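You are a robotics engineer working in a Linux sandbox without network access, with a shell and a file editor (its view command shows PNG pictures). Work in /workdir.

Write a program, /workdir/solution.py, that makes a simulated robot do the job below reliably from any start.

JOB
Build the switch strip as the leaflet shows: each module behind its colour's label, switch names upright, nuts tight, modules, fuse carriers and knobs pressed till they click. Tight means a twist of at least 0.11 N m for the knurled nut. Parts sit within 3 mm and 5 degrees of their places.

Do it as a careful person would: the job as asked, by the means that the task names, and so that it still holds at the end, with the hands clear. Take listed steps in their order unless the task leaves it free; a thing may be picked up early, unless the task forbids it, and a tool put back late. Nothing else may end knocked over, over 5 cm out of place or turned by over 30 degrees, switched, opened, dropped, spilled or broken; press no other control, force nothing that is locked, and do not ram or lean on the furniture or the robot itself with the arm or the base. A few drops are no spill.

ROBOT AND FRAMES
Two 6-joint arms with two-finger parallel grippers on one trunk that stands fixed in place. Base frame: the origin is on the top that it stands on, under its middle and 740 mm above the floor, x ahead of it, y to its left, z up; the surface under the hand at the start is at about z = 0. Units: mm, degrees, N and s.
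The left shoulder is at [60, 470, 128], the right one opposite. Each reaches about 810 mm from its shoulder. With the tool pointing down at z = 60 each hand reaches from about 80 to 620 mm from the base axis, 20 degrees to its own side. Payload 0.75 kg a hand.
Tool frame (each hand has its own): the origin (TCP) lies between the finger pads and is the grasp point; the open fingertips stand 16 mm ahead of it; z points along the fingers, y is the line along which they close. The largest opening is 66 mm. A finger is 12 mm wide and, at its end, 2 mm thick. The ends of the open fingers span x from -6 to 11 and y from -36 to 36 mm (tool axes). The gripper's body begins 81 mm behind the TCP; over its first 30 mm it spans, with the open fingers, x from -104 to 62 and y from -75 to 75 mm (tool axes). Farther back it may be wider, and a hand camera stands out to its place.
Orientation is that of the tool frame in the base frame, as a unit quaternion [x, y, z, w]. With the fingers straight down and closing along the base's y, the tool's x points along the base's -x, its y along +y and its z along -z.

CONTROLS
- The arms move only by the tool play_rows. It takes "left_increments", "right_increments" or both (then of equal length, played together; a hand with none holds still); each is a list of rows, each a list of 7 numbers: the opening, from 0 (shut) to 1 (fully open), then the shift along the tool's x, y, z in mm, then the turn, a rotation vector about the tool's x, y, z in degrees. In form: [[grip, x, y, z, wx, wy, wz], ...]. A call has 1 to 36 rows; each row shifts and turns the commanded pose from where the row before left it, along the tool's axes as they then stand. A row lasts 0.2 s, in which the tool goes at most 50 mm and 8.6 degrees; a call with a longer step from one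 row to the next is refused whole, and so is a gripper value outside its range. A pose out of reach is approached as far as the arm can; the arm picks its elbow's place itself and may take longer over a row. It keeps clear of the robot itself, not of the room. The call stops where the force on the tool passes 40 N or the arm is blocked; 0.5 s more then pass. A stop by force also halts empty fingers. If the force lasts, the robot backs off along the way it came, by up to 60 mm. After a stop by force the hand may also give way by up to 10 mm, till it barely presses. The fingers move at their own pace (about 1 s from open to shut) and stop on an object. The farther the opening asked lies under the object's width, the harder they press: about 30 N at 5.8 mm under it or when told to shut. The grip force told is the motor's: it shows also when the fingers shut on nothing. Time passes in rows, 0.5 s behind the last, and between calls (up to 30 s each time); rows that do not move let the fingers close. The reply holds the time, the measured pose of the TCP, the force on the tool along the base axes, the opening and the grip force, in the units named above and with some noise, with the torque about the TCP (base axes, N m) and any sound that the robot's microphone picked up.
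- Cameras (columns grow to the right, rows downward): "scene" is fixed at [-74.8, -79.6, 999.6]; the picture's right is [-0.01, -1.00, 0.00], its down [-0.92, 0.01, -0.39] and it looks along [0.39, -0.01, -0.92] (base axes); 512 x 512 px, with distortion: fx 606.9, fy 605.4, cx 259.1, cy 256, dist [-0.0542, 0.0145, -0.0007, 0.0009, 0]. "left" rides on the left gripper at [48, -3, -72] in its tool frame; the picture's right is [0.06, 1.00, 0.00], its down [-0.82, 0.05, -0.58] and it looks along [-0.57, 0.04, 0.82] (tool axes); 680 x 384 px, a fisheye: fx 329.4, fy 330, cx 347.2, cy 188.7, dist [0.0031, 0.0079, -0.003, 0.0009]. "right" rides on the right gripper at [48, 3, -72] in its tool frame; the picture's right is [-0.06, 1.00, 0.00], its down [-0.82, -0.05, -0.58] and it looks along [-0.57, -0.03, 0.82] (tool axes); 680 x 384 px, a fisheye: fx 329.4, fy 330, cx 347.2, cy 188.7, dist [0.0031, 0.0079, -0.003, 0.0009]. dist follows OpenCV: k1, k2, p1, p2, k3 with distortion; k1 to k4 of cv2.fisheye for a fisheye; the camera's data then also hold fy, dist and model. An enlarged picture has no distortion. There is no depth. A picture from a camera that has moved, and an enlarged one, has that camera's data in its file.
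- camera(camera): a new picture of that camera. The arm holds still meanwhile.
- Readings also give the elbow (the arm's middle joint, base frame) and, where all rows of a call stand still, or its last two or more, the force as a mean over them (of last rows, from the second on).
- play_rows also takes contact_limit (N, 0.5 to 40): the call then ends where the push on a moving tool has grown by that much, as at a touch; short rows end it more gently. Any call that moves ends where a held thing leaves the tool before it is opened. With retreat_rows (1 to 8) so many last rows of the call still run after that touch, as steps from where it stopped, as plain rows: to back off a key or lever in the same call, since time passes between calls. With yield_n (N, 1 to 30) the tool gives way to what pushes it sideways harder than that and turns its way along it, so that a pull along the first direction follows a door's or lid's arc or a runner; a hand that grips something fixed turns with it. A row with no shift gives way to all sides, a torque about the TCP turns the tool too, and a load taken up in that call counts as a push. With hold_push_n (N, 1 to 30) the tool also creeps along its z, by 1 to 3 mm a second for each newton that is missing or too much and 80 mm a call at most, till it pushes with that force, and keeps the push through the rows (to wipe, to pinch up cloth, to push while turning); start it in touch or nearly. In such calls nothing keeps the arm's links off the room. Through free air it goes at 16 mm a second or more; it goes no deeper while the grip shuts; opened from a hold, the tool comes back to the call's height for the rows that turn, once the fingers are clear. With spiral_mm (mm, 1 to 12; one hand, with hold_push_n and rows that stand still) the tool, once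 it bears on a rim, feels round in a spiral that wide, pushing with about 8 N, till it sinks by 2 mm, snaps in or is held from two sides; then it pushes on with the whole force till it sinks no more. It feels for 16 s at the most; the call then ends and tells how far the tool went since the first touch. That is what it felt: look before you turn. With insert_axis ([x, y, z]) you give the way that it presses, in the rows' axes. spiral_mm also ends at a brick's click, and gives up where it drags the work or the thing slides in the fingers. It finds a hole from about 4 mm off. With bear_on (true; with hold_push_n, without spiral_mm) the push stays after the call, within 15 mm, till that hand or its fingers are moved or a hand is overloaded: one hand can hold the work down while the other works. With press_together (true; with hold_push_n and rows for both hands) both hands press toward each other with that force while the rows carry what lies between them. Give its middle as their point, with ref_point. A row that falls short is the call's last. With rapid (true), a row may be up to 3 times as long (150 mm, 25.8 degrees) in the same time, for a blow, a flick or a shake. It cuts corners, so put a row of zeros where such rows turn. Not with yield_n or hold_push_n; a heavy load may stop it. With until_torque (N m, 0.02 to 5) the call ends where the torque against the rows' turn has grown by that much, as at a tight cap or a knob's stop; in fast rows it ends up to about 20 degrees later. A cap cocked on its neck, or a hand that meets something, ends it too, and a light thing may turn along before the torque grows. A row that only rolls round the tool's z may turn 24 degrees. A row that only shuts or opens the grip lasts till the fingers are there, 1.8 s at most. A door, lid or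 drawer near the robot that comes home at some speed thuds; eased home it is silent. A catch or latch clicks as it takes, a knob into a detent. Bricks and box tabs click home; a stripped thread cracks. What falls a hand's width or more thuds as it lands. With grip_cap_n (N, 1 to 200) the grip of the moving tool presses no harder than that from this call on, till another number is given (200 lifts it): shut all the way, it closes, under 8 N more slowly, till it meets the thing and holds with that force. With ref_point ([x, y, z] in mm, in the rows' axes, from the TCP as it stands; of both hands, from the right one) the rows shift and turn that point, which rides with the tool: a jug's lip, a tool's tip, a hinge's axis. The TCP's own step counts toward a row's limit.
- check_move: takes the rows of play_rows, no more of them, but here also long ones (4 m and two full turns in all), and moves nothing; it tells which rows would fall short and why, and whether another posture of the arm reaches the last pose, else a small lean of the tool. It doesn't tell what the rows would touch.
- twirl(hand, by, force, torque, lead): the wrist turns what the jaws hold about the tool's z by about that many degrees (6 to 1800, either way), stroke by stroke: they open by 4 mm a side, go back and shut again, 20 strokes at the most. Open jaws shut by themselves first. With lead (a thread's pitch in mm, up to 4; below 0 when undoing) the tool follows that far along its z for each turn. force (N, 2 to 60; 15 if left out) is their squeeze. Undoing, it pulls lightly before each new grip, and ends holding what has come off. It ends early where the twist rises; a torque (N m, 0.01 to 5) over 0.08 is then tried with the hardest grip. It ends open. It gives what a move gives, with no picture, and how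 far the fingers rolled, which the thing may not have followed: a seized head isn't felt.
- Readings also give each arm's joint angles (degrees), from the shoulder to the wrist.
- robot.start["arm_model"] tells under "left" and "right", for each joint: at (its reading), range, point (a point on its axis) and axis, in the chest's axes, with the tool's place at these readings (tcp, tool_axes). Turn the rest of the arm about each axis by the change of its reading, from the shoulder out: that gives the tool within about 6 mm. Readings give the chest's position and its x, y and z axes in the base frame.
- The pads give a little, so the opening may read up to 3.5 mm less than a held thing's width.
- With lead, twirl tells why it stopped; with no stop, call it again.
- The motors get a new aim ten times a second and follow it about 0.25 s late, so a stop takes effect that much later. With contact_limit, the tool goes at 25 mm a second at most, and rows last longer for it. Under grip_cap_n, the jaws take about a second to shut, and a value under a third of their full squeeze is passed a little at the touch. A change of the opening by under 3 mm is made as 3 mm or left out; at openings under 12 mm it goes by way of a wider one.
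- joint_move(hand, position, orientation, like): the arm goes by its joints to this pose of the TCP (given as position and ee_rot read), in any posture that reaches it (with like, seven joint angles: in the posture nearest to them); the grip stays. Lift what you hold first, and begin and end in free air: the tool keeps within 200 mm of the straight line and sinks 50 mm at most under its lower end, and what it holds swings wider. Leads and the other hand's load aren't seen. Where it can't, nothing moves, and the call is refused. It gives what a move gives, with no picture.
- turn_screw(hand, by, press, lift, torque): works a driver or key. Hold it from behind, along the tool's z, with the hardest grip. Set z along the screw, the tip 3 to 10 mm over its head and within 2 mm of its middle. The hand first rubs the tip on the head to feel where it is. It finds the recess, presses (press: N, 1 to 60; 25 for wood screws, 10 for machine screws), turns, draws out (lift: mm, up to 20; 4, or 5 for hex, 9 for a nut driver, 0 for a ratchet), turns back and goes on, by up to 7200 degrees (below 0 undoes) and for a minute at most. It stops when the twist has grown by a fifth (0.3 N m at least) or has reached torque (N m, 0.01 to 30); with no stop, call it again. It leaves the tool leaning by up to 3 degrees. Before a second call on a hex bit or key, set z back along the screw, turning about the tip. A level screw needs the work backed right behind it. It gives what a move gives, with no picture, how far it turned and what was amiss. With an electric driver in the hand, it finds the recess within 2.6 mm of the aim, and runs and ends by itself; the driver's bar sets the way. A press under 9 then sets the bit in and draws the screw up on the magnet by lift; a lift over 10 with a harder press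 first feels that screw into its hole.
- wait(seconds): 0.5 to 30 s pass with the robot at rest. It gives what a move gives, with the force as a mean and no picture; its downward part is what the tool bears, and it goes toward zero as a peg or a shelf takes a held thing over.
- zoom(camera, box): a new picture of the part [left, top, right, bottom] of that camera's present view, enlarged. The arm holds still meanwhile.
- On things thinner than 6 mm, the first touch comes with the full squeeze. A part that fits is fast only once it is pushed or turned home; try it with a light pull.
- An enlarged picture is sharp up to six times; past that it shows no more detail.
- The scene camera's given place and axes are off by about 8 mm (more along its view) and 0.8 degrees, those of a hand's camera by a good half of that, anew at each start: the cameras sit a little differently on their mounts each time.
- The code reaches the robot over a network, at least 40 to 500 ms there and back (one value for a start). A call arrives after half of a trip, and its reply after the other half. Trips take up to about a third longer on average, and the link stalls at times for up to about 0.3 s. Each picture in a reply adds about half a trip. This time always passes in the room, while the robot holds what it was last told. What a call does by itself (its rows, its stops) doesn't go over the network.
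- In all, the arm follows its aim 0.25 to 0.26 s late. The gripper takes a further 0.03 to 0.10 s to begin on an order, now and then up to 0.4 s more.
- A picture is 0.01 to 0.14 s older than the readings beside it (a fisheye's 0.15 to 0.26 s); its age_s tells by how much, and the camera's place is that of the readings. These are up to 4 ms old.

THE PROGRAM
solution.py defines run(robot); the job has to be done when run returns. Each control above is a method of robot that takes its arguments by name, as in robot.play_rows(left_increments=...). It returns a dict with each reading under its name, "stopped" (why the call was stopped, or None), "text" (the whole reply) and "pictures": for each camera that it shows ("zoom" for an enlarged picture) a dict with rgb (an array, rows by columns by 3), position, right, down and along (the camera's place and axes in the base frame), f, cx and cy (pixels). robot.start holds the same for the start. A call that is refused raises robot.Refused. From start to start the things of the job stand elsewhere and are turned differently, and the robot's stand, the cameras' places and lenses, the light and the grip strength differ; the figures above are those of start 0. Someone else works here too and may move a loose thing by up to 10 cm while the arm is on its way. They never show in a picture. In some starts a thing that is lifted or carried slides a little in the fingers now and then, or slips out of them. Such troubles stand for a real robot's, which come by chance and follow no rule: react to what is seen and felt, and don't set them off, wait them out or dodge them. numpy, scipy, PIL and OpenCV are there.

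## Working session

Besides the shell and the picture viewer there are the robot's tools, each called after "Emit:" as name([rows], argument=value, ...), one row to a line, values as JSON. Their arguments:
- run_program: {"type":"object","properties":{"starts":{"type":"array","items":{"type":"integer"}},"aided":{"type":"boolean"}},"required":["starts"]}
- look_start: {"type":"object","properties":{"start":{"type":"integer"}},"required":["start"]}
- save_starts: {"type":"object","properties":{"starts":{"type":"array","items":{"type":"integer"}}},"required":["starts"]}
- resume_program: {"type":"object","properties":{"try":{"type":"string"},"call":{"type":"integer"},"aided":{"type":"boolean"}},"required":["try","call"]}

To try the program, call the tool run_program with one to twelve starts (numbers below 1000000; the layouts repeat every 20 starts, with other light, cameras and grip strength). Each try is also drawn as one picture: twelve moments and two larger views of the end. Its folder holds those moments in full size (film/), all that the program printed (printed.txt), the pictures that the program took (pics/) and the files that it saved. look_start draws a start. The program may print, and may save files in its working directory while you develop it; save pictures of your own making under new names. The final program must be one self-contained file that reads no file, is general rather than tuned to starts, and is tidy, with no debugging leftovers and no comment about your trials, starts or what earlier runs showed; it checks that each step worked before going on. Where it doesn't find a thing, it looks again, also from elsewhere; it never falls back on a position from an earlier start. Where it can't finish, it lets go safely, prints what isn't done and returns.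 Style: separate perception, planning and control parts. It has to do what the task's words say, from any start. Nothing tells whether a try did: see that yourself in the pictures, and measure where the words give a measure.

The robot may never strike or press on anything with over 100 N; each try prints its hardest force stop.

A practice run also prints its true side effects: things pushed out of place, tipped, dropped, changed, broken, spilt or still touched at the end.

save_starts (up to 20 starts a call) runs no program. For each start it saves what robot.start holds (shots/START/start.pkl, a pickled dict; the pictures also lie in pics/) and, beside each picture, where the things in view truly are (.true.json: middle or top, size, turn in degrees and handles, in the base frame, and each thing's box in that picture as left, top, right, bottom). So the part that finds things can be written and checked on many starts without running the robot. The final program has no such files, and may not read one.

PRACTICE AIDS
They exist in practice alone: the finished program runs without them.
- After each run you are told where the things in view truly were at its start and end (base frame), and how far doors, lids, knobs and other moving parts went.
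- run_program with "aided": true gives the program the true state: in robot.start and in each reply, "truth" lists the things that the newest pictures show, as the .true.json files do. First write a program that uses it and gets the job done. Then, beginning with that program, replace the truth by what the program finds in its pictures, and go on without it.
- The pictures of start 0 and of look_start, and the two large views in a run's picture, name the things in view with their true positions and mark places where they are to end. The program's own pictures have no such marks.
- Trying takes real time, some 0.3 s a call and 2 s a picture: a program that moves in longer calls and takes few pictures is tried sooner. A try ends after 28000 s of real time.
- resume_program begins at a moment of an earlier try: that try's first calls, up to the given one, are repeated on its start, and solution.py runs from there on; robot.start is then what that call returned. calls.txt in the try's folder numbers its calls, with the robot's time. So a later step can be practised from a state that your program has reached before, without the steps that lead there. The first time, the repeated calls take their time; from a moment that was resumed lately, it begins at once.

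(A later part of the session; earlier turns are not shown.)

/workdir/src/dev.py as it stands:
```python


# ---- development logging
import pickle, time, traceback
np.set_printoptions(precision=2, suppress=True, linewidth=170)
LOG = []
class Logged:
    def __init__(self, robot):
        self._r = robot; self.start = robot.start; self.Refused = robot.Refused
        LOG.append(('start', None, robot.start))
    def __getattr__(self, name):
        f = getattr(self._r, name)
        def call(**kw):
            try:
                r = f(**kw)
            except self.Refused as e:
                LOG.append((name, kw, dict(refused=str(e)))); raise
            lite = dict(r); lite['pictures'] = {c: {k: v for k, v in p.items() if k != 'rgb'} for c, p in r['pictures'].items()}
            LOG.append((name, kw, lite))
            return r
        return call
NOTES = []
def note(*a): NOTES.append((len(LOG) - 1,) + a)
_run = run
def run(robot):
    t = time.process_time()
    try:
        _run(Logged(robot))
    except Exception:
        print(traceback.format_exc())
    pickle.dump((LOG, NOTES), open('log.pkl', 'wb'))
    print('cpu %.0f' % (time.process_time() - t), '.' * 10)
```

```bash
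cd /workdir && ls -la . src tmp && cat build.sh && cat src/a_geometry.py src/b_kit.py
```

```text
.:
total 212
drwxr-xr-x  9 agent agent  4096 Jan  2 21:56 .
drwxr-xr-x 22 root  root   4096 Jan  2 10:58 ..
drwxr-xr-x  2 agent agent  4096 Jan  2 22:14 __pycache__
-rw-r--r--  1 agent agent  4519 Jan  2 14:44 base.py
-rwxr-xr-x  1 agent agent   234 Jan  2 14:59 build.sh
-rw-r--r--  1 agent agent  1437 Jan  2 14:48 dims.py
-rw-r--r--  1 agent agent    21 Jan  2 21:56 e0.py
-rw-r--r--  1 agent agent  1555 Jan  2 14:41 e1.py
-rw-r--r--  1 agent agent  3106 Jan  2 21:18 e2.py
-rw-r--r--  1 agent agent  1217 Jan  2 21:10 e3.py
-rw-r--r--  1 agent agent  6426 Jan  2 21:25 e4.py
-rw-r--r--  1 agent agent   965 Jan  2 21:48 e5.py
-rw-r--r--  1 agent agent  5568 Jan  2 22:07 e_common.py
-rw-r--r--  1 agent agent 52595 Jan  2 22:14 lib.py
-rw-r--r--  1 agent agent   771 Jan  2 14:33 mont.py
drwxr-xr-x  2 agent agent  4096 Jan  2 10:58 pics
drwxr-xr-x 36 agent agent  4096 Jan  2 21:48 runs
drwxr-xr-x 22 agent agent  4096 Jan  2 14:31 shots
-rw-r--r--  1 agent agent 52595 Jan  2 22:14 solution.py
drwxr-xr-x  2 agent agent  4096 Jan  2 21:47 src
drwxr-xr-x  3 agent agent  4096 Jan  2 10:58 start0
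drwxr-xr-x  2 agent agent  4096 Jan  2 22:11 tmp
-rw-r--r--  1 agent agent  8587 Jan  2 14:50 vis.py

src:
total 64
drwxr-xr-x 2 agent agent  4096 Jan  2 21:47 .
drwxr-xr-x 9 agent agent  4096 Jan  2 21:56 ..
-rw-r--r-- 1 agent agent  7020 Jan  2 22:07 a_geometry.py
-rw-r--r-- 1 agent agent  6192 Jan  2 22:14 b_kit.py
-rw-r--r-- 1 agent agent 18526 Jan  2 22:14 c_perception.py
-rw-r--r-- 1 agent agent  7949 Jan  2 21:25 d_arm.py
-rw-r--r-- 1 agent agent  1084 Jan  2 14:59 dev.py
-rw-r--r-- 1 agent agent  6235 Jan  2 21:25 f_control.py

tmp:
total 57520
drwxr-xr-x 2 agent agent     4096 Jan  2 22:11 .
drwxr-xr-x 9 agent agent     4096 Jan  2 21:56 ..
-rw-r--r-- 1 agent agent     6962 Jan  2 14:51 006_start0.fit
-rw-r--r-- 1 agent agent     6962 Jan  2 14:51 006_start4.fit
-rw-r--r-- 1 agent agent  1860907 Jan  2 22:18 a.png
-rw-r--r-- 1 agent agent  1128485 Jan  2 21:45 b.png
-rwxr-xr-x 1 agent agent      208 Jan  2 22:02 both.sh
-rw-r--r-- 1 agent agent  2185332 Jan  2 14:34 c.png
-rw-r--r-- 1 agent agent     1169 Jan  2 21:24 cache.py
-rw-r--r-- 1 agent agent     1095 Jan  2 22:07 d1.py
-rw-r--r-- 1 agent agent     2209 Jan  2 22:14 d2.py
-rw-r--r-- 1 agent agent      890 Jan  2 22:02 d3.py
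-rw-r--r-- 1 agent agent     1103 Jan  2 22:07 d4.py
-rw-r--r-- 1 agent agent      754 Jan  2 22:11 d5.py
-rw-r--r-- 1 agent agent      681 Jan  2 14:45 f.py
-rw-r--r-- 1 agent agent 44408012 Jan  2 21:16 fing.pkl
-rw-r--r-- 1 agent agent      766 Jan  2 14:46 g.py
-rw-r--r-- 1 agent agent      625 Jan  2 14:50 h.py
-rw-r--r-- 1 agent agent     1382 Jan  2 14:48 h2.py
-rw-r--r-- 1 agent agent     1033 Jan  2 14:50 h3.py
-rw-r--r-- 1 agent agent     1687 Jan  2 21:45 h4.py
-rw-r--r-- 1 agent agent     1145 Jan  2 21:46 h5.py
-rw-r--r-- 1 agent agent     1273 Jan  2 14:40 k.py
-rw-r--r-- 1 agent agent     2313 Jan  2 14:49 kin.py
-rw-r--r-- 1 agent agent     6602 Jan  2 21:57 long.pkl
-rw-r--r-- 1 agent agent      725 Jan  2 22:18 o1.txt
-rw-r--r-- 1 agent agent      696 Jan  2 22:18 o2.txt
-rw-r--r-- 1 agent agent     3019 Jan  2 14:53 p.py
-rw-r--r-- 1 agent agent      666 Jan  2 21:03 r.py
-rw-r--r-- 1 agent agent        5 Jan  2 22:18 res0.pkl
-rw-r--r-- 1 agent agent        5 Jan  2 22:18 res10.pkl
-rw-r--r-- 1 agent agent      464 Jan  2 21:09 s.py
-rw-r--r-- 1 agent agent      591 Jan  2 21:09 s2.py
-rw-r--r-- 1 agent agent      607 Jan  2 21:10 s3.py
-rw-r--r-- 1 agent agent      697 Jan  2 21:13 s4.py
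-rw-r--r-- 1 agent agent      398 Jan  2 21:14 s5.py
-rw-r--r-- 1 agent agent     1348 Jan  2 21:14 s6.py
-rw-r--r-- 1 agent agent     2565 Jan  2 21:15 s7.py
-rw-r--r-- 1 agent agent     1328 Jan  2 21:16 s8.py
-rw-r--r-- 1 agent agent     2288 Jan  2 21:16 s9.py
-rw-r--r-- 1 agent agent  2674318 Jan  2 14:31 sc0.png
-rw-r--r-- 1 agent agent  2654772 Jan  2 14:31 sc1.png
-rw-r--r-- 1 agent agent  2610866 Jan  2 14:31 sc2.png
-rw-r--r-- 1 agent agent   950368 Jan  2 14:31 sc3.png
-rw-r--r-- 1 agent agent     1076 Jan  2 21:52 st.py
-rw-r--r-- 1 agent agent   233204 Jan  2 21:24 survey.pkl
-rw-r--r-- 1 agent agent     1974 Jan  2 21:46 u.py
-rw-r--r-- 1 agent agent      447 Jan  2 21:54 v1.py
-rw-r--r-- 1 agent agent      657 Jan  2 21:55 v2.py
#!/bin/bash
# build.sh [job file] : dev build
cat src/a_*.py src/b_*.py src/c_*.py src/d_*.py $(ls src/e_*.py 2>/dev/null) src/f_*.py ${@:-src/g_job.py} src/dev.py > solution.py
cp solution.py lib.py
python3 -m py_compile solution.py
"""Builds the switch strip that the leaflet shows.

Each arm is first calibrated against the screwed-down frame. The hand cameras then find the parts by
matching solid models to the pictures, and every part goes through the same cycle: look, turn it upright
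or pass it to the other arm if need be, grip, line up by sight, press home, check.

Sections: geometry, the kit, perception, the arm's model, planning, control, the job.
Units are mm, N and radians; a pose is a 4 x 4 matrix in the base frame unless its name says otherwise.
"""
import copy
import itertools
from dataclasses import dataclass, field

import cv2
import numpy as np
from scipy.optimize import linear_sum_assignment
from scipy.spatial import ConvexHull
from scipy.spatial.transform import Rotation

# ======================================================================================================
# Geometry
# ======================================================================================================

DEG = np.pi / 180
X, Y, Z = np.eye(3)
DOWN = np.diag([-1.0, 1.0, -1.0])


def turn(vector):
    """Rotation matrix of a rotation vector, or a stack of them."""
    return Rotation.from_rotvec(vector).as_matrix()


def turn_vector(rotation):
    return Rotation.from_matrix(rotation).as_rotvec()


def about(axis, degrees):
    return turn(np.multiply.outer(degrees, axis) * DEG)


def pose(rotation=np.eye(3), position=(0, 0, 0)):
    rotation, position = np.asarray(rotation), np.asarray(position)
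    result = np.zeros(np.broadcast_shapes(rotation.shape[:-2], position.shape[:-1]) + (4, 4))
    result[..., :3, :3], result[..., :3, 3], result[..., 3, 3] = rotation, position, 1
    return result


def shift(x=0.0, y=0.0, z=0.0):
    return pose(position=(x, y, z))


def inverse(frame):
    return pose(frame[:3, :3].T, -frame[:3, :3].T @ frame[:3, 3])


def apply(frame, points):
    return np.asarray(points) @ np.swapaxes(frame[..., :3, :3], -1, -2) + (
        frame[:3, 3] if frame.ndim == 2 else frame[..., None, :3, 3])


def offset(frame, other):
    """Shift and turn (six numbers, in the axes of frame) that lead from frame to other."""
    step = inverse(frame) @ other
    return np.r_[step[:3, 3], turn_vector(step[:3, :3])]


def nudge(frame, step):
    return frame @ pose(turn(step[3:]), step[:3])


def between(start, end, count):
    """Poses at even steps on the straight way from start (left out) to end."""
    share = np.arange(1, count + 1)[:, None] / count
    swing = turn_vector(end[:3, :3] @ start[:3, :3].T)
    return pose(turn(share * swing) @ start[:3, :3], start[:3, 3] + share * (end[:3, 3] - start[:3, 3]))


def heading(frame):
    """Direction of the frame's x axis seen from above, in degrees."""
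    return np.arctan2(frame[1, 0], frame[0, 0]) / DEG


def norm(vectors):
    return np.linalg.norm(vectors, axis=-1)


def block(width, length, bottom, top, x=0.0, y=0.0):
    return np.array([[x + i * width / 2, y + j * length / 2, z]
                     for i in (-1, 1) for j in (-1, 1) for z in (bottom, top)])


def rings(*levels, sides=24):
    """Corners of a body of revolution given as (radius, height) pairs."""
    angle = np.arange(sides) * 2 * np.pi / sides
    return np.vstack([np.c_[r * np.cos(angle), r * np.sin(angle), np.full(sides, z)] for r, z in levels])


class Solid:
    """A convex body, less some convex hollows that do not overlap each other."""

    def __init__(self, corners, hollows=(), crease=50):
        self.corners = np.array(corners, float)
        self.hollows = list(hollows)
        hull = ConvexHull(self.corners)
        normals = hull.equations[:, :3]
        self.planes = np.unique(hull.equations.round(6), axis=0)
        self.edges = []
        for face, (triangle, neighbours) in enumerate(zip(hull.simplices, hull.neighbors)):
            for k, other in enumerate(neighbours):
                flatness = normals[face] @ normals[other]
                if face < other and flatness < 1 - 1e-6:
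                    a, b = self.corners[np.delete(triangle, k)]
                    self.edges.append((a, b, normals[face], normals[other], flatness < np.cos(crease * DEG)))
        self.ends = np.array([edge[:2] for edge in self.edges])

    def placed(self, frame):
        """The solid, without its hollows, carried to a pose."""
        moved = copy.copy(self)
        moved.corners, moved.ends, moved.hollows = apply(frame, self.corners), apply(frame, self.ends), []
        moved.planes = self.planes @ inverse(frame)
        return moved

    def distance(self, points):
        """How far points lie outside (never more than the true distance); negative inside."""
        return (points @ self.planes[:, :3].T + self.planes[:, 3]).max(-1)

    def span(self, eye, rays):
        slope = rays @ self.planes[:, :3].T
        slope = np.where(np.abs(slope) < 1e-9, 1e-9, slope)
        reach = -(self.planes[:, :3] @ eye + self.planes[:, 3]) / slope
        return np.where(slope < 0, reach, -np.inf).max(1), np.where(slope > 0, reach, np.inf).min(1)

    def crossed(self, eye, rays):
        """Share of each ray from the eye that runs through material."""
        near, far = self.span(eye, rays)
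        near, far = np.maximum(near, 0), np.minimum(far, 1)
        share = np.maximum(far - near, 0)
        if share.any():
            for hollow in self.hollows:
                first, last = hollow.span(eye, rays)
                share -= np.maximum(np.minimum(far, last) - np.maximum(near, first), 0)
        return share


class Shape:
    """Solids with points strewn along those of their edges that a picture can show."""

    def __init__(self, solids, spacing=1.5, shows=None, markings=()):
        self.solids, self.spacing = solids, spacing
        self.corners = np.vstack([solid.corners for solid in solids])
        self.low, self.high = self.corners.min(0), self.corners.max(0)
        bodies = solids + [hollow for solid in solids for hollow in solid.hollows] + list(markings)
        samples = []
        for a, b, left, right, crease in (edge for body in bodies for edge in body.edges):
            count = max(1, round(norm(b - a) / spacing))
            for share in (np.arange(count) + 0.5) / count:
                point = a + (b - a) * share
                if shows is None or shows(point):
                    samples.append((point, (b - a) / norm(b - a), left, right, crease))
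        self.points, self.tangents, self.left, self.right, self.crease = map(np.array, zip(*samples))

    def hides(self, eye, points):
        rays = points - eye
        least = 0.15 / norm(rays)
        return np.any([solid.crossed(eye, rays) > least for solid in self.solids], axis=0)

    def seen_from(self, eye):
        """Indices of the points that lie on a visible crease or outline."""
        sight = eye - self.points
        outline = ((sight * self.left).sum(1) > 0) != ((sight * self.right).sum(1) > 0)
        index = np.flatnonzero(self.crease | outline)
        return index[~self.hides(eye, self.points[index])]


# ======================================================================================================
# The kit
# ======================================================================================================

POCKETS = (-130, -84, -56, -28, 0, 28, 56, 84, 130)
FRAME_TOP, POCKET_FLOOR, MODULE_TOP, FASCIA_TOP = 30.0, 8.0, 40.0, 43.0


def frame_shape():
    pockets = [Solid(block(24.6, 40.6, POCKET_FLOOR, FRAME_TOP, x)) for x in POCKETS]
    contacts = [Solid(block(12, 4, POCKET_FLOOR, POCKET_FLOOR + 0.15, x, y)) for x in POCKETS for y in (-11, 11)]
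    return Shape([Solid(block(304, 56, 0, FRAME_TOP), pockets)], 3.0, markings=contacts,
                 shows=lambda p: p[2] > FRAME_TOP - 0.01 or abs(p[2] - POCKET_FLOOR - 0.15) < 0.01)


def fascia_shape():
    windows = [Solid(block(18.6, 30.6, 10, 13, x)) for x in POCKETS[1:-1]]
    holes = [Solid(block(10.8, 10.8, 10, 13, x)) for x in (POCKETS[0], POCKETS[-1])]
    return Shape([Solid(block(304, 56, 0, 13), windows + holes + [Solid(block(298, 50, 0, 10))])], 3.0,
                 shows=lambda p: p[2] > 12.99)


def chamfered(width, length, height, chamfer):
    return Solid(np.r_[block(width, length, 1.2 * chamfer, height),
                       block(width - 2 * chamfer, length - 2 * chamfer, 0, 0)])


def wall_probes(width, length, z):
    """Points with outward normals on the four walls of a block."""
    shares = (-0.3, -0.1, 0.1, 0.3)
    return ([(side * width / 2, share * length, z, side, 0, 0) for side in (-1, 1) for share in shares]
            + [(share * width, side * length / 2, z, 0, side, 0) for side in (-1, 1) for share in shares])


def top_probes(xs, ys, z):
    return [(x, y, z, 0, 0, 1) for x in xs for y in ys]


class Kind:
    """A sort of part, standing upright on its origin. All sorts look the same after a half turn about z.

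    size is that of the body, which the fingers grip: at the height `collar` to fit it, at `waist` to move it.
    paint lists points (with normals) that show the part's own colour, casing those that are always white.
    """

    def __init__(self, name, size, shape, collar, waist, colours=(), paint=(), casing=(),
                 is_round=False, flat_top=True):
        self.name, self.size, self.shape = name, np.array(size, float), shape
        self.collar, self.waist, self.colours, self.is_round = collar, waist, colours, is_round
        self.paint, self.casing = (np.array(probes, float).reshape(-1, 6) for probes in (paint, casing))
        self.rests = [np.eye(3), about(Y, 90)] + [about(X, 90)] * (not is_round) + [about(Y, 180)] * flat_top

    def middle(self, frame):
        return apply(frame, Z * self.size[2] / 2)

    def resting(self, rotation):
        """The part's pose when it lies turned like that with the middle of its body over the origin."""
        centred = pose(rotation) @ shift(z=-self.size[2] / 2)
        return shift(z=-apply(centred, self.shape.corners)[:, 2].min()) @ centred


def module(name, colours, tops, paint, casing=wall_probes(23.7, 39.7, 12) + wall_probes(23.7, 39.7, 24), **more):
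    shape = Shape([chamfered(23.7, 39.7, 31.85, 1.3), *tops])
    return Kind(name, (24, 40, 32), shape, 25, 21, colours, paint, casing, **more)


FRAME = frame_shape()
LEAFLET = Shape([Solid([(x, y, z) for x in (-210, 210) for y, z in ((0, 0), (130, 267), (230, 0))])], 4.0,
                shows=lambda p: p[1] < 100)
BEZEL, BEZEL_WALLS = block(17.7, 29.7, 31.85, 35.85), wall_probes(17.7, 29.7, 34.3)
BEZEL_PAINT = BEZEL_WALLS + top_probes((-7.4, 7.4), (-12, -8, 8, 12), 35.85)
SWITCH = module("switch", ("red", "yellow", "blue", "green"), [Solid(BEZEL), Solid(block(14.5, 26.2, 35.85, 39.2))],
                BEZEL_WALLS + wall_probes(14.5, 26.2, 37) + top_probes((-5, 0, 5), (-11, -2, 2, 11), 39.2))
LAMP = module("pilot lamp", ("white",), [Solid(BEZEL), Solid(rings((6, 35.85), (6, 38.2), (3.6, 40.6)))],
              BEZEL_PAINT, flat_top=False)
HOLDER = module("fuse holder", ("orange", "brown"), [Solid(BEZEL, [Solid(block(11.6, 23.6, 32.2, 35.85))])],
                BEZEL_PAINT)
DIMMER = module("dimmer", ("black", "teal"), [Solid(rings((5, 31.85), (5, 45))), Solid(rings((3, 45), (3, 58.7)))],
                wall_probes(23.7, 39.7, 16) + top_probes((-8, 8), (-16, -10, 10, 16), 31.85), (), flat_top=False)
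CARRIER = Kind("fuse carrier", (11, 23, 27.5), Shape([chamfered(10.8, 22.8, 27.4, 0.9)], 1.0), 21, 19,
               ("orange", "brown"), wall_probes(10.8, 22.8, 14) + top_probes((-3, 0, 3), (-9, -7, 7, 9), 27.4))
NUT = Kind("nut", (22.4, 22.4, 10),
           Shape([Solid(rings((11.2, 0), (11.2, 10)), [Solid(rings((5.4, 0), (5.4, 10)))])], 1.0), 3.5, 4.5,
           ("steel",), top_probes((-6, 6), (-6, 6), 10), is_round=True, flat_top=False)
KNOB = Kind("knob", (26.6, 26.6, 18), Shape([Solid(rings((13.3, 0), (13.3, 16.5), (11.8, 18)))], 1.0), 7, 9,
            ("brass",), top_probes((-6, 0, 6), (-6, 0, 6), 18), is_round=True)
FASCIA = Kind("fascia", (304, 56, 13), fascia_shape(), 4, 4, ("brass",))
SMALL_KINDS = (SWITCH, LAMP, HOLDER, DIMMER, CARRIER, NUT, KNOB)

# Hue (degrees), chroma and greyness of each colour in linear light, with the table top as bright as 1.
PALETTE = {"red": (1, 1.5, 0.2), "orange": (13, 1.37, 0.25), "brown": (16, 0.53, 0.2), "yellow": (37, 1.4, 0.3),
           "green": (134, 0.76, 0.25), "teal": (187, 0.75, 0.13), "blue": (228, 1.35, 0.22),
           "black": (225, 0.03, 0.11), "white": (40, 0.15, 1.7), "steel": (220, 0.1, 1.6), "brass": (38, 1.05, 0.85)}
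FRAME_TINT = np.array([0.91, 1.0, 1.13])

# The fingers touch only along the edge of their tips; PINCH is the middle between these edges.
PINCH = shift(3.5, 0, 15.8)


def finger(side, opening, margin=0.0):
    """The two convex pieces of the finger on the tool's +y or -y side."""
    def section(z, x_low, x_high, inner, outer):
        return [(x, side * (opening / 2 + y), z) for x in (x_low - margin, x_high + margin)
                for y in (inner - margin, outer + margin)]
    waist = section(-20, -14.5, 15.5, 3.5, 18)
    return [Solid(section(15.8 + margin, -1.5, 8.5, 0, 1.5) + waist),
            Solid(waist + section(-35, -20, 24, 4, 42) + section(-81, -36, 24, 4, 42))]
```

```bash
cd /workdir && cat src/c_perception.py
```

```text
# ======================================================================================================
# Perception
# ======================================================================================================

NEAREST = 10.0


def camera_pose(picture):
    axes = np.array([picture["right"], picture["down"], picture["along"]]).T
    return pose(Rotation.from_matrix(axes).as_matrix(), picture["position"])


def grain_of(image, blur):
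    """Direction of a picture's edges, as the cosine and sine of twice its angle, spread by blur."""
    gx, gy = cv2.Sobel(image, -1, 1, 0, scale=1 / 8), cv2.Sobel(image, -1, 0, 1, scale=1 / 8)
    xx, yy, xy = (gx * gx).sum(2), (gy * gy).sum(2), (gx * gy).sum(2)
    return cv2.GaussianBlur(np.dstack([xx - yy, 2 * xy]) / (xx + yy + 50)[..., None], (0, 0), blur)


@dataclass
class Match:
    """A shape fitted to a picture."""
    seen: np.ndarray          # its pose in the camera's frame
    support: float = 0.0      # share of its visible edge points that lie on an edge of the picture
    count: int = 0            # number of those points
    information: np.ndarray = field(default_factory=lambda: np.eye(6) * 1e-6)

    @property
    def merit(self):
        return (self.support - 0.4) * self.count


class View:
    """An enlarged (pinhole) picture, the true pose of its camera and the solids known to be in the way."""

    def __init__(self, picture, camera, blockers=(), white=np.ones(3)):
        self.camera = camera
        self.focal = picture["f"]
        self.centre = np.array([picture["cx"], picture["cy"]]) - 0.5
        rgb = picture["rgb"].astype(np.float32)
        self.image = cv2.GaussianBlur(rgb, (0, 0), 1.0)
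        self.linear = cv2.GaussianBlur((rgb / 255) ** 2.2, (0, 0), 1.0)
        self.size = np.array(rgb.shape[1::-1])
        self.blocked = np.zeros(rgb.shape[:2], np.uint8)
        self._grains = {}
        for solid in blockers:
            cv2.fillConvexPoly(self.blocked, self.silhouette(solid).round().astype(np.int32), 1)
        self.white = white * np.median(np.append(self.linear[..., 1][self.blocked == 0], 0.4))

    def pixels(self, points):
        """Picture coordinates of points given in the camera's frame."""
        return self.focal * points[..., :2] / np.maximum(points[..., 2:], 1e-3) + self.centre

    def on_plane(self, pixels, height):
        """Where the lines of sight through pixels meet the level plane at a height."""
        pixels = np.asarray(pixels, float)
        rays = np.concatenate([(pixels - self.centre) / self.focal, np.ones(pixels.shape[:-1] + (1,))], -1)
        rays = rays @ self.camera[:3, :3].T
        eye = self.camera[:3, 3]
        return eye + rays * (height - eye[2]) / np.minimum(rays[..., 2:], -1e-3)

    @staticmethod
    def sample(image, pixels):
        flat = pixels.reshape(-1, pixels.shape[-2], 2).astype(np.float32)
        values = cv2.remap(image, flat, None, cv2.INTER_LINEAR)
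        return values.reshape(pixels.shape[:-1] + image.shape[2:])

    def silhouette(self, solid):
        """Outline in the picture of a solid given in the base frame."""
        ends = apply(inverse(self.camera), solid.ends)
        ends = ends[(ends[..., 2] > NEAREST).any(1)]
        if len(ends) == 0:
            return np.full((1, 2), -1, np.float32)
        way = ends[:, ::-1] - ends
        ends = ends + way * (np.maximum(NEAREST - ends[..., 2:], 0) / np.maximum(way[..., 2:], 1e-9))
        return cv2.convexHull(self.pixels(ends.reshape(-1, 3)).astype(np.float32))[:, 0]

    def shows(self, points, border=4):
        """Which points (camera frame) lie in the picture and clear of the blockers."""
        pixels = self.pixels(points)
        free = (pixels > border).all(1) & (pixels < self.size - 1 - border).all(1) & (points[:, 2] > NEAREST)
        columns, rows = pixels[free].round().astype(int).T
        free[free] = self.blocked[rows, columns] == 0
        return free

    def footprint(self):
        """Corners of the stretch of table that the picture shows from not too flat an angle."""
        corners = self.on_plane(self.size * np.array([(0, 0), (0, 1), (1, 0), (1, 1)]), 0)[:, :2]
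        eye, radius = self.camera[:2, 3], 0.9 * self.camera[2, 3]
        return np.maximum(corners.min(0), eye - radius), np.minimum(corners.max(0), eye + radius)

    def edge_points(self, shape, seen):
        """The shape's visible edge points: their indices, pixels and the edges' normals in the picture."""
        index = shape.seen_from(inverse(seen)[:3, 3])
        index = index[self.shows(apply(seen, shape.points[index]))]
        points = apply(seen, shape.points[index])
        pixels = self.pixels(points)
        along = self.pixels(points + 0.1 * shape.tangents[index] @ seen[:3, :3].T) - pixels
        broadside = norm(along) > 0.02 * self.focal / points[:, 2]
        along = along[broadside] / norm(along[broadside])[:, None]
        return index[broadside], pixels[broadside], along[:, ::-1] * (-1, 1)

    def _slopes(self, image, pixels, normals, steps):
        line = pixels[:, None] + normals[:, None] * steps[..., None]
        side = normals[:, None, ::-1] * (1.5, -1.5)
        profile = sum(self.sample(image, line + k * side) for k in (-1, 0, 1))
        return norm(profile[:, 2:] - profile[:, :-2]) / 6

    def nearest_edges(self, pixels, normals, reach):
        """Distance along each normal to the likeliest edge within reach, and that edge's strength."""
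        def summit(a, b, c):
            return np.clip(0.5 * (a - c) / np.minimum(a - 2 * b + c, -1e-6), -1, 1)

        steps = np.arange(-reach - 2, reach + 3)
        slope = self._slopes(self.image, pixels, normals, steps)
        inner, steps = slope[:, 1:-1], steps[2:-2]
        merit = np.where((inner >= slope[:, :-2]) & (inner > slope[:, 2:]), np.minimum(inner, 12 + 0.1 * inner), 0)
        merit = merit * np.exp(-0.5 * (steps / (0.6 * reach)) ** 2)
        rows, best = np.arange(len(pixels)), merit.argmax(1)
        distance = steps[best] + summit(*(slope[rows, best + k] for k in range(3)))
        if reach <= 3:
            # A lens blurs light, not pixel values: only in linear light does an edge keep its place.
            fine = self._slopes(self.linear, pixels, normals, distance[:, None] + np.arange(-2, 3))
            distance = distance + summit(*np.log(fine + 1e-6).T)
        return distance, np.where(merit.max(1) > 0, inner[rows, best], 0)

    def fit(self, shape, seen, spread, reaches=(10, 7, 5, 3, 2, 2), prior=None):
        """Draws a shape onto the picture's edges. spread: how far (mm, degrees; along and about the shape's
        axes) it is expected to lie from prior, which is where it starts unless given."""
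        prior = seen if prior is None else prior
        stiffness = (np.asarray(spread, float) * (1, 1, 1, DEG, DEG, DEG)) ** -2
        for reach in reaches:
            index, pixels, normals = self.edge_points(shape, seen)
            if len(index) < 12:
                return Match(seen)
            distance, strength = self.nearest_edges(pixels, normals, reach)
            targets, own = pixels + normals * distance[:, None], shape.points[index]
            trust = np.clip((strength - 1.5) / 6, 0, 1)
            for tolerance in (0.5, 0.3, 0.2):
                points = apply(seen, own)
                misses = ((targets - self.pixels(points)) * normals).sum(1)
                pull = np.c_[normals, -(normals * points[:, :2]).sum(1) / points[:, 2]] * self.focal / points[:, 2:]
                pull = pull @ seen[:3, :3]
                jacobian = np.c_[pull, np.cross(own, pull)]
                weights = trust / (1 + (misses / (reach * tolerance)) ** 2) ** 2 * 4 / reach ** 2
                information = jacobian.T @ (jacobian * weights[:, None])
                gradient = jacobian.T @ (weights * misses) + stiffness * offset(seen, prior)
                seen = nudge(seen, np.linalg.solve(information + np.diag(stiffness), gradient))
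        support = (trust * np.exp(-0.5 * (misses / np.maximum(0.9, 0.25 * self.focal / points[:, 2])) ** 2)).mean()
        return Match(seen, float(support), len(index), information + np.eye(6) * 1e-6)

    def grain(self, blur):
        if blur not in self._grains:
            self._grains[blur] = grain_of(self.image, blur)
        return self._grains[blur]

    def colours(self, shape, seen, probes):
        """Colours, as if lit from above, at those probes (points with normals) of a shape that are in view."""
        eye = inverse(seen)[:3, 3]
        sight = eye - probes[:, :3]
        probes = probes[(sight * probes[:, 3:]).sum(1) > 0.3 * norm(sight)]
        probes = probes[~shape.hides(eye, probes[:, :3]) & self.shows(apply(seen, probes[:, :3]))]
        if len(probes) == 0:
            return np.zeros((0, 3))
        light = 0.47 + 0.53 * np.maximum(probes[:, 3:] @ (self.camera @ seen)[2, :3], 0)
        return self.sample(self.linear, self.pixels(apply(seen, probes[:, :3]))) / self.white / light[:, None]

    def scan(self, shape, seen, trials, blur, most=200):
        """How well the edges that the shape shows at pose seen line up with the picture's at each trial."""
        index = shape.seen_from(inverse(seen)[:3, 3])
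        index = index[np.linspace(0, len(index) - 1, min(most, len(index))).astype(int)]
        own, tangents = shape.points[index].astype(np.float32), shape.tangents[index].astype(np.float32)
        scores = []
        for first in range(0, len(trials), 2000):
            batch = trials[first:first + 2000].astype(np.float32)
            points = apply(batch, own)
            along = tangents @ np.swapaxes(batch[:, :3, :3], 1, 2)
            u = along[..., 0] * points[..., 2] - points[..., 0] * along[..., 2]
            v = along[..., 1] * points[..., 2] - points[..., 1] * along[..., 2]
            grain = self.sample(self.grain(blur), self.pixels(points))
            agreement = (grain[..., 0] * (v * v - u * u) - grain[..., 1] * 2 * u * v) / (u * u + v * v + 1e-9)
            scores.append(agreement.mean(1))
        return np.concatenate(scores)


def best_apart(scores, places, count):
    """Indices of the best scores whose places (scaled) lie at least 1 apart."""
    scores, chosen = scores.copy(), []
    while len(chosen) < count and scores.max() > -np.inf:
        chosen.append(scores.argmax())
        scores[norm(places - places[chosen[-1]]) < 1] = -np.inf
    return chosen


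def find_long_part(views, shape, xs, ys, headings, spread, tries=12):
    """Searches the table for a long thing whose features repeat. Gives the view that shows it best, and the fit."""
    places = np.array(list(itertools.product(xs, ys, headings)), float)
    trials = pose(about(Z, places[:, 2]), places * (1, 1, 0))
    scores = np.array([view.scan(shape, inverse(view.camera) @ trials[len(trials) // 2],
                                 inverse(view.camera) @ trials, 3.5, 200 // len(views) + 40) for view in views])
    fits = []
    for k in best_apart(scores.sum(0), places / (10, 10, 5), tries):
        view = views[scores[:, k].argmax()]
        fits.append((view, view.fit(shape, inverse(view.camera) @ trials[k], spread, (12, 10, 8, 5, 3, 2))))
    view, best = max(fits, key=lambda fit: fit[1].merit)
    return view, view.fit(shape, best.seen, spread, (6, 5, 4, 3, 3, 2, 2))


class Outline:
    """The rectangle or circle that the top of a resting body shows, and the kinds that rest like that."""

    PIXEL = 1.25

    def __init__(self, width, length, height, is_round):
        self.height, self.rests, self.stencils = height, [], []
        if is_round:
            angle = np.arange(60) * 6 * DEG
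            normals = np.c_[np.cos(angle), np.sin(angle)]
            points = normals * width / 2
        else:
            sides = [(side * width / 2, y, 1, 0) for side in (-1, 1) for y in np.arange(1 - length / 2, length / 2)]
            ends = [(x, side * length / 2, 0, 1) for side in (-1, 1) for x in np.arange(1 - width / 2, width / 2)]
            points, normals = np.hsplit(np.array(sides + ends), 2)
        self.girth, self.rim = len(points), np.c_[points[::4], np.full(len(points[::4]), height)]
        self.headings = np.arange(0, 1 if is_round else 180, 10)
        half = int(norm(points).max() / self.PIXEL) + 1
        for rotation in about(Z, self.headings)[:, :2, :2]:
            column, row = (np.round(points @ rotation.T / self.PIXEL).astype(int) + half).T
            u, v = rotation @ normals.T
            stencil = np.zeros((2, 2 * half + 1, 2 * half + 1), np.float32)
            np.add.at(stencil, (slice(None), row, column), np.array([u * u - v * v, 2 * u * v]) / len(points))
            self.stencils.append(stencil)

    def peaks(self, view):
        """Scores and level poses of the places where a picture shows this outline."""
        xs, ys = (np.arange(a, b, self.PIXEL) for a, b in zip(*view.footprint()))
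        grid = np.stack([*np.meshgrid(xs, ys), np.full((len(ys), len(xs)), self.height)], -1)
        pixels = view.pixels(apply(inverse(view.camera), grid)).astype(np.float32)
        fineness = self.PIXEL * view.focal / (view.camera[2, 3] - self.height)
        image = cv2.GaussianBlur(view.image, (0, 0), max(0.35 * fineness, 0.1))
        grain = grain_of(cv2.remap(image, pixels, None, cv2.INTER_LINEAR, borderMode=cv2.BORDER_REPLICATE), 1.0)
        grain *= view.shows(apply(inverse(view.camera), grid).reshape(-1, 3)).reshape(len(ys), len(xs), 1)
        layers = cv2.split(grain)
        scores = np.array([sum(cv2.filter2D(layer, -1, part) for layer, part in zip(layers, stencil))
                           for stencil in self.stencils])
        best = scores.max(0)
        summits = (best > 0.36) & (best >= cv2.dilate(best, np.ones((5, 5))))
        return [(best[row, column], pose(about(Z, self.headings[scores[:, row, column].argmax()]),
                                         (xs[column], ys[row], 0))) for row, column in np.argwhere(summits)]


def outlines():
    found = {}
    for kind, rotation in ((kind, rotation) for kind in SMALL_KINDS for rotation in kind.rests):
        rest = kind.resting(rotation)
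        width, length, depth = np.abs(rotation) @ kind.size
        standing = abs(rotation[2, 2]) > 0.5
        height = apply(rest, Z * kind.size[2] / 2)[2] + (depth / 2 if standing or not kind.is_round else 0)
        key = (round(width), round(length), kind.is_round and standing)
        if key not in found:
            found[key] = Outline(width, length, height, key[2])
        found[key].rests += [(kind, pose(about(Z, half_turn)) @ rest) for half_turn in ((0,) if standing else (0, 180))]
    return list(found.values())


OUTLINES = outlines()
ON_TABLE = (3, 3, 0.4, 0.5, 0.5, 6)


def colour_misfit(colours, name):
    """How unlike a named colour some samples are: about 1 if they are of that colour, 9 at the most."""
    if len(colours) == 0:
        return 2.5
    hue, chroma, grey = PALETTE[name]
    red, green, blue = colours.T
    hues, greys = np.arctan2(np.sqrt(3) * (green - blue), 2 * red - green - blue) / DEG, colours.min(1)
    chromas = colours.max(1) - greys
    hue_error = ((hues - hue + 180) % 360 - 180) / (3 + 0.6 / np.maximum(np.minimum(chromas, chroma) - 0.15, 1e-3) ** 2)
    floor = 0.15 + 0.25 * grey
    misfit = (hue_error ** 2 + (np.log((chromas + floor) / (chroma + floor)) / 0.35) ** 2
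              + (np.log((greys + 0.3) / (grey + 0.3)) / 0.45) ** 2)
    return (np.minimum(misfit, 9).sum() + 2.5) / (len(colours) + 1)


@dataclass(eq=False)
class Reading:
    """One way to read a thing in a picture."""
    kind: Kind
    pose: np.ndarray
    support: float = 1.0
    scores: dict = field(default_factory=dict)    # for each colour: how well the picture bears this reading out

    @property
    def middle(self):
        return self.kind.middle(self.pose)

    @property
    def score(self):
        return max(self.scores.values())


def read_thing(view, kind, guess, reaches):
    """Fits a kind to the picture, starting from a pose at rest, and weighs its edges and colours."""
    spread = np.r_[np.abs(guess[:3, :3].T) @ ON_TABLE[:3], np.abs(guess[:3, :3].T) @ ON_TABLE[3:]]
    match = view.fit(kind.shape, inverse(view.camera) @ guess, spread, reaches)
    paint, casing = (view.colours(kind.shape, match.seen, probes) for probes in (kind.paint, kind.casing))
    edges = match.merit * kind.shape.spacing
    scores = {}
    for colour in kind.colours:
        own = colour_misfit(paint, colour)
        body = colour_misfit(casing, "white") if len(kind.casing) else own
        scores[colour] = edges + 8 * (3 - own) + 8 * (3 - body)
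    return Reading(kind, view.camera @ match.seen, match.support, scores)


def find_things(view):
    """The things that a picture shows on the table, each as its readings, the best one first."""
    peaks = [(score, outline, place) for outline in OUTLINES for score, place in outline.peaks(view)]
    back, candidates = inverse(view.camera), []
    for _, outline, place in sorted(peaks, key=lambda peak: (0.2 - peak[0]) * peak[1].girth ** 0.5):
        middle = apply(place, Z * outline.height / 2)
        if any(found[0].support > 0.7 and found[0].score > 1.2 * outline.girth
               and norm(found[0].middle - middle) < max(found[0].kind.size) / 2 for found in candidates):
            continue
        if view.shows(apply(back @ place, outline.rim)).mean() < 0.7 or not view.shows(apply(back, middle[None])):
            continue
        reach = int(np.clip(2.5 * view.focal / apply(back, middle)[2], 4, 12))
        readings = []
        for kind, rest in outline.rests:
            readings.append(read_thing(view, kind, place @ rest, (reach, reach // 2 + 1, 3, 2)))
            if readings[0].support < 0.25:
                break
        candidates.append(sorted(readings, key=lambda reading: -reading.score))
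    things = []
    for readings in sorted(candidates, key=lambda readings: -readings[0].score):
        best = readings[0]
        if best.support > 0.45 and best.score > 25 and not any(covers(view, other[0], best) for other in things):
            things.append(readings)
    return things


def covers(view, reading, other):
    """Whether two readings claim the same part of a picture."""
    def hull(one):
        pixels = view.pixels(apply(inverse(view.camera) @ one.pose, one.kind.shape.corners))
        return cv2.convexHull(pixels.astype(np.float32))
    hulls = hull(reading), hull(other)
    return cv2.intersectConvexConvex(*hulls)[0] > 0.4 * min(map(cv2.contourArea, hulls))
```

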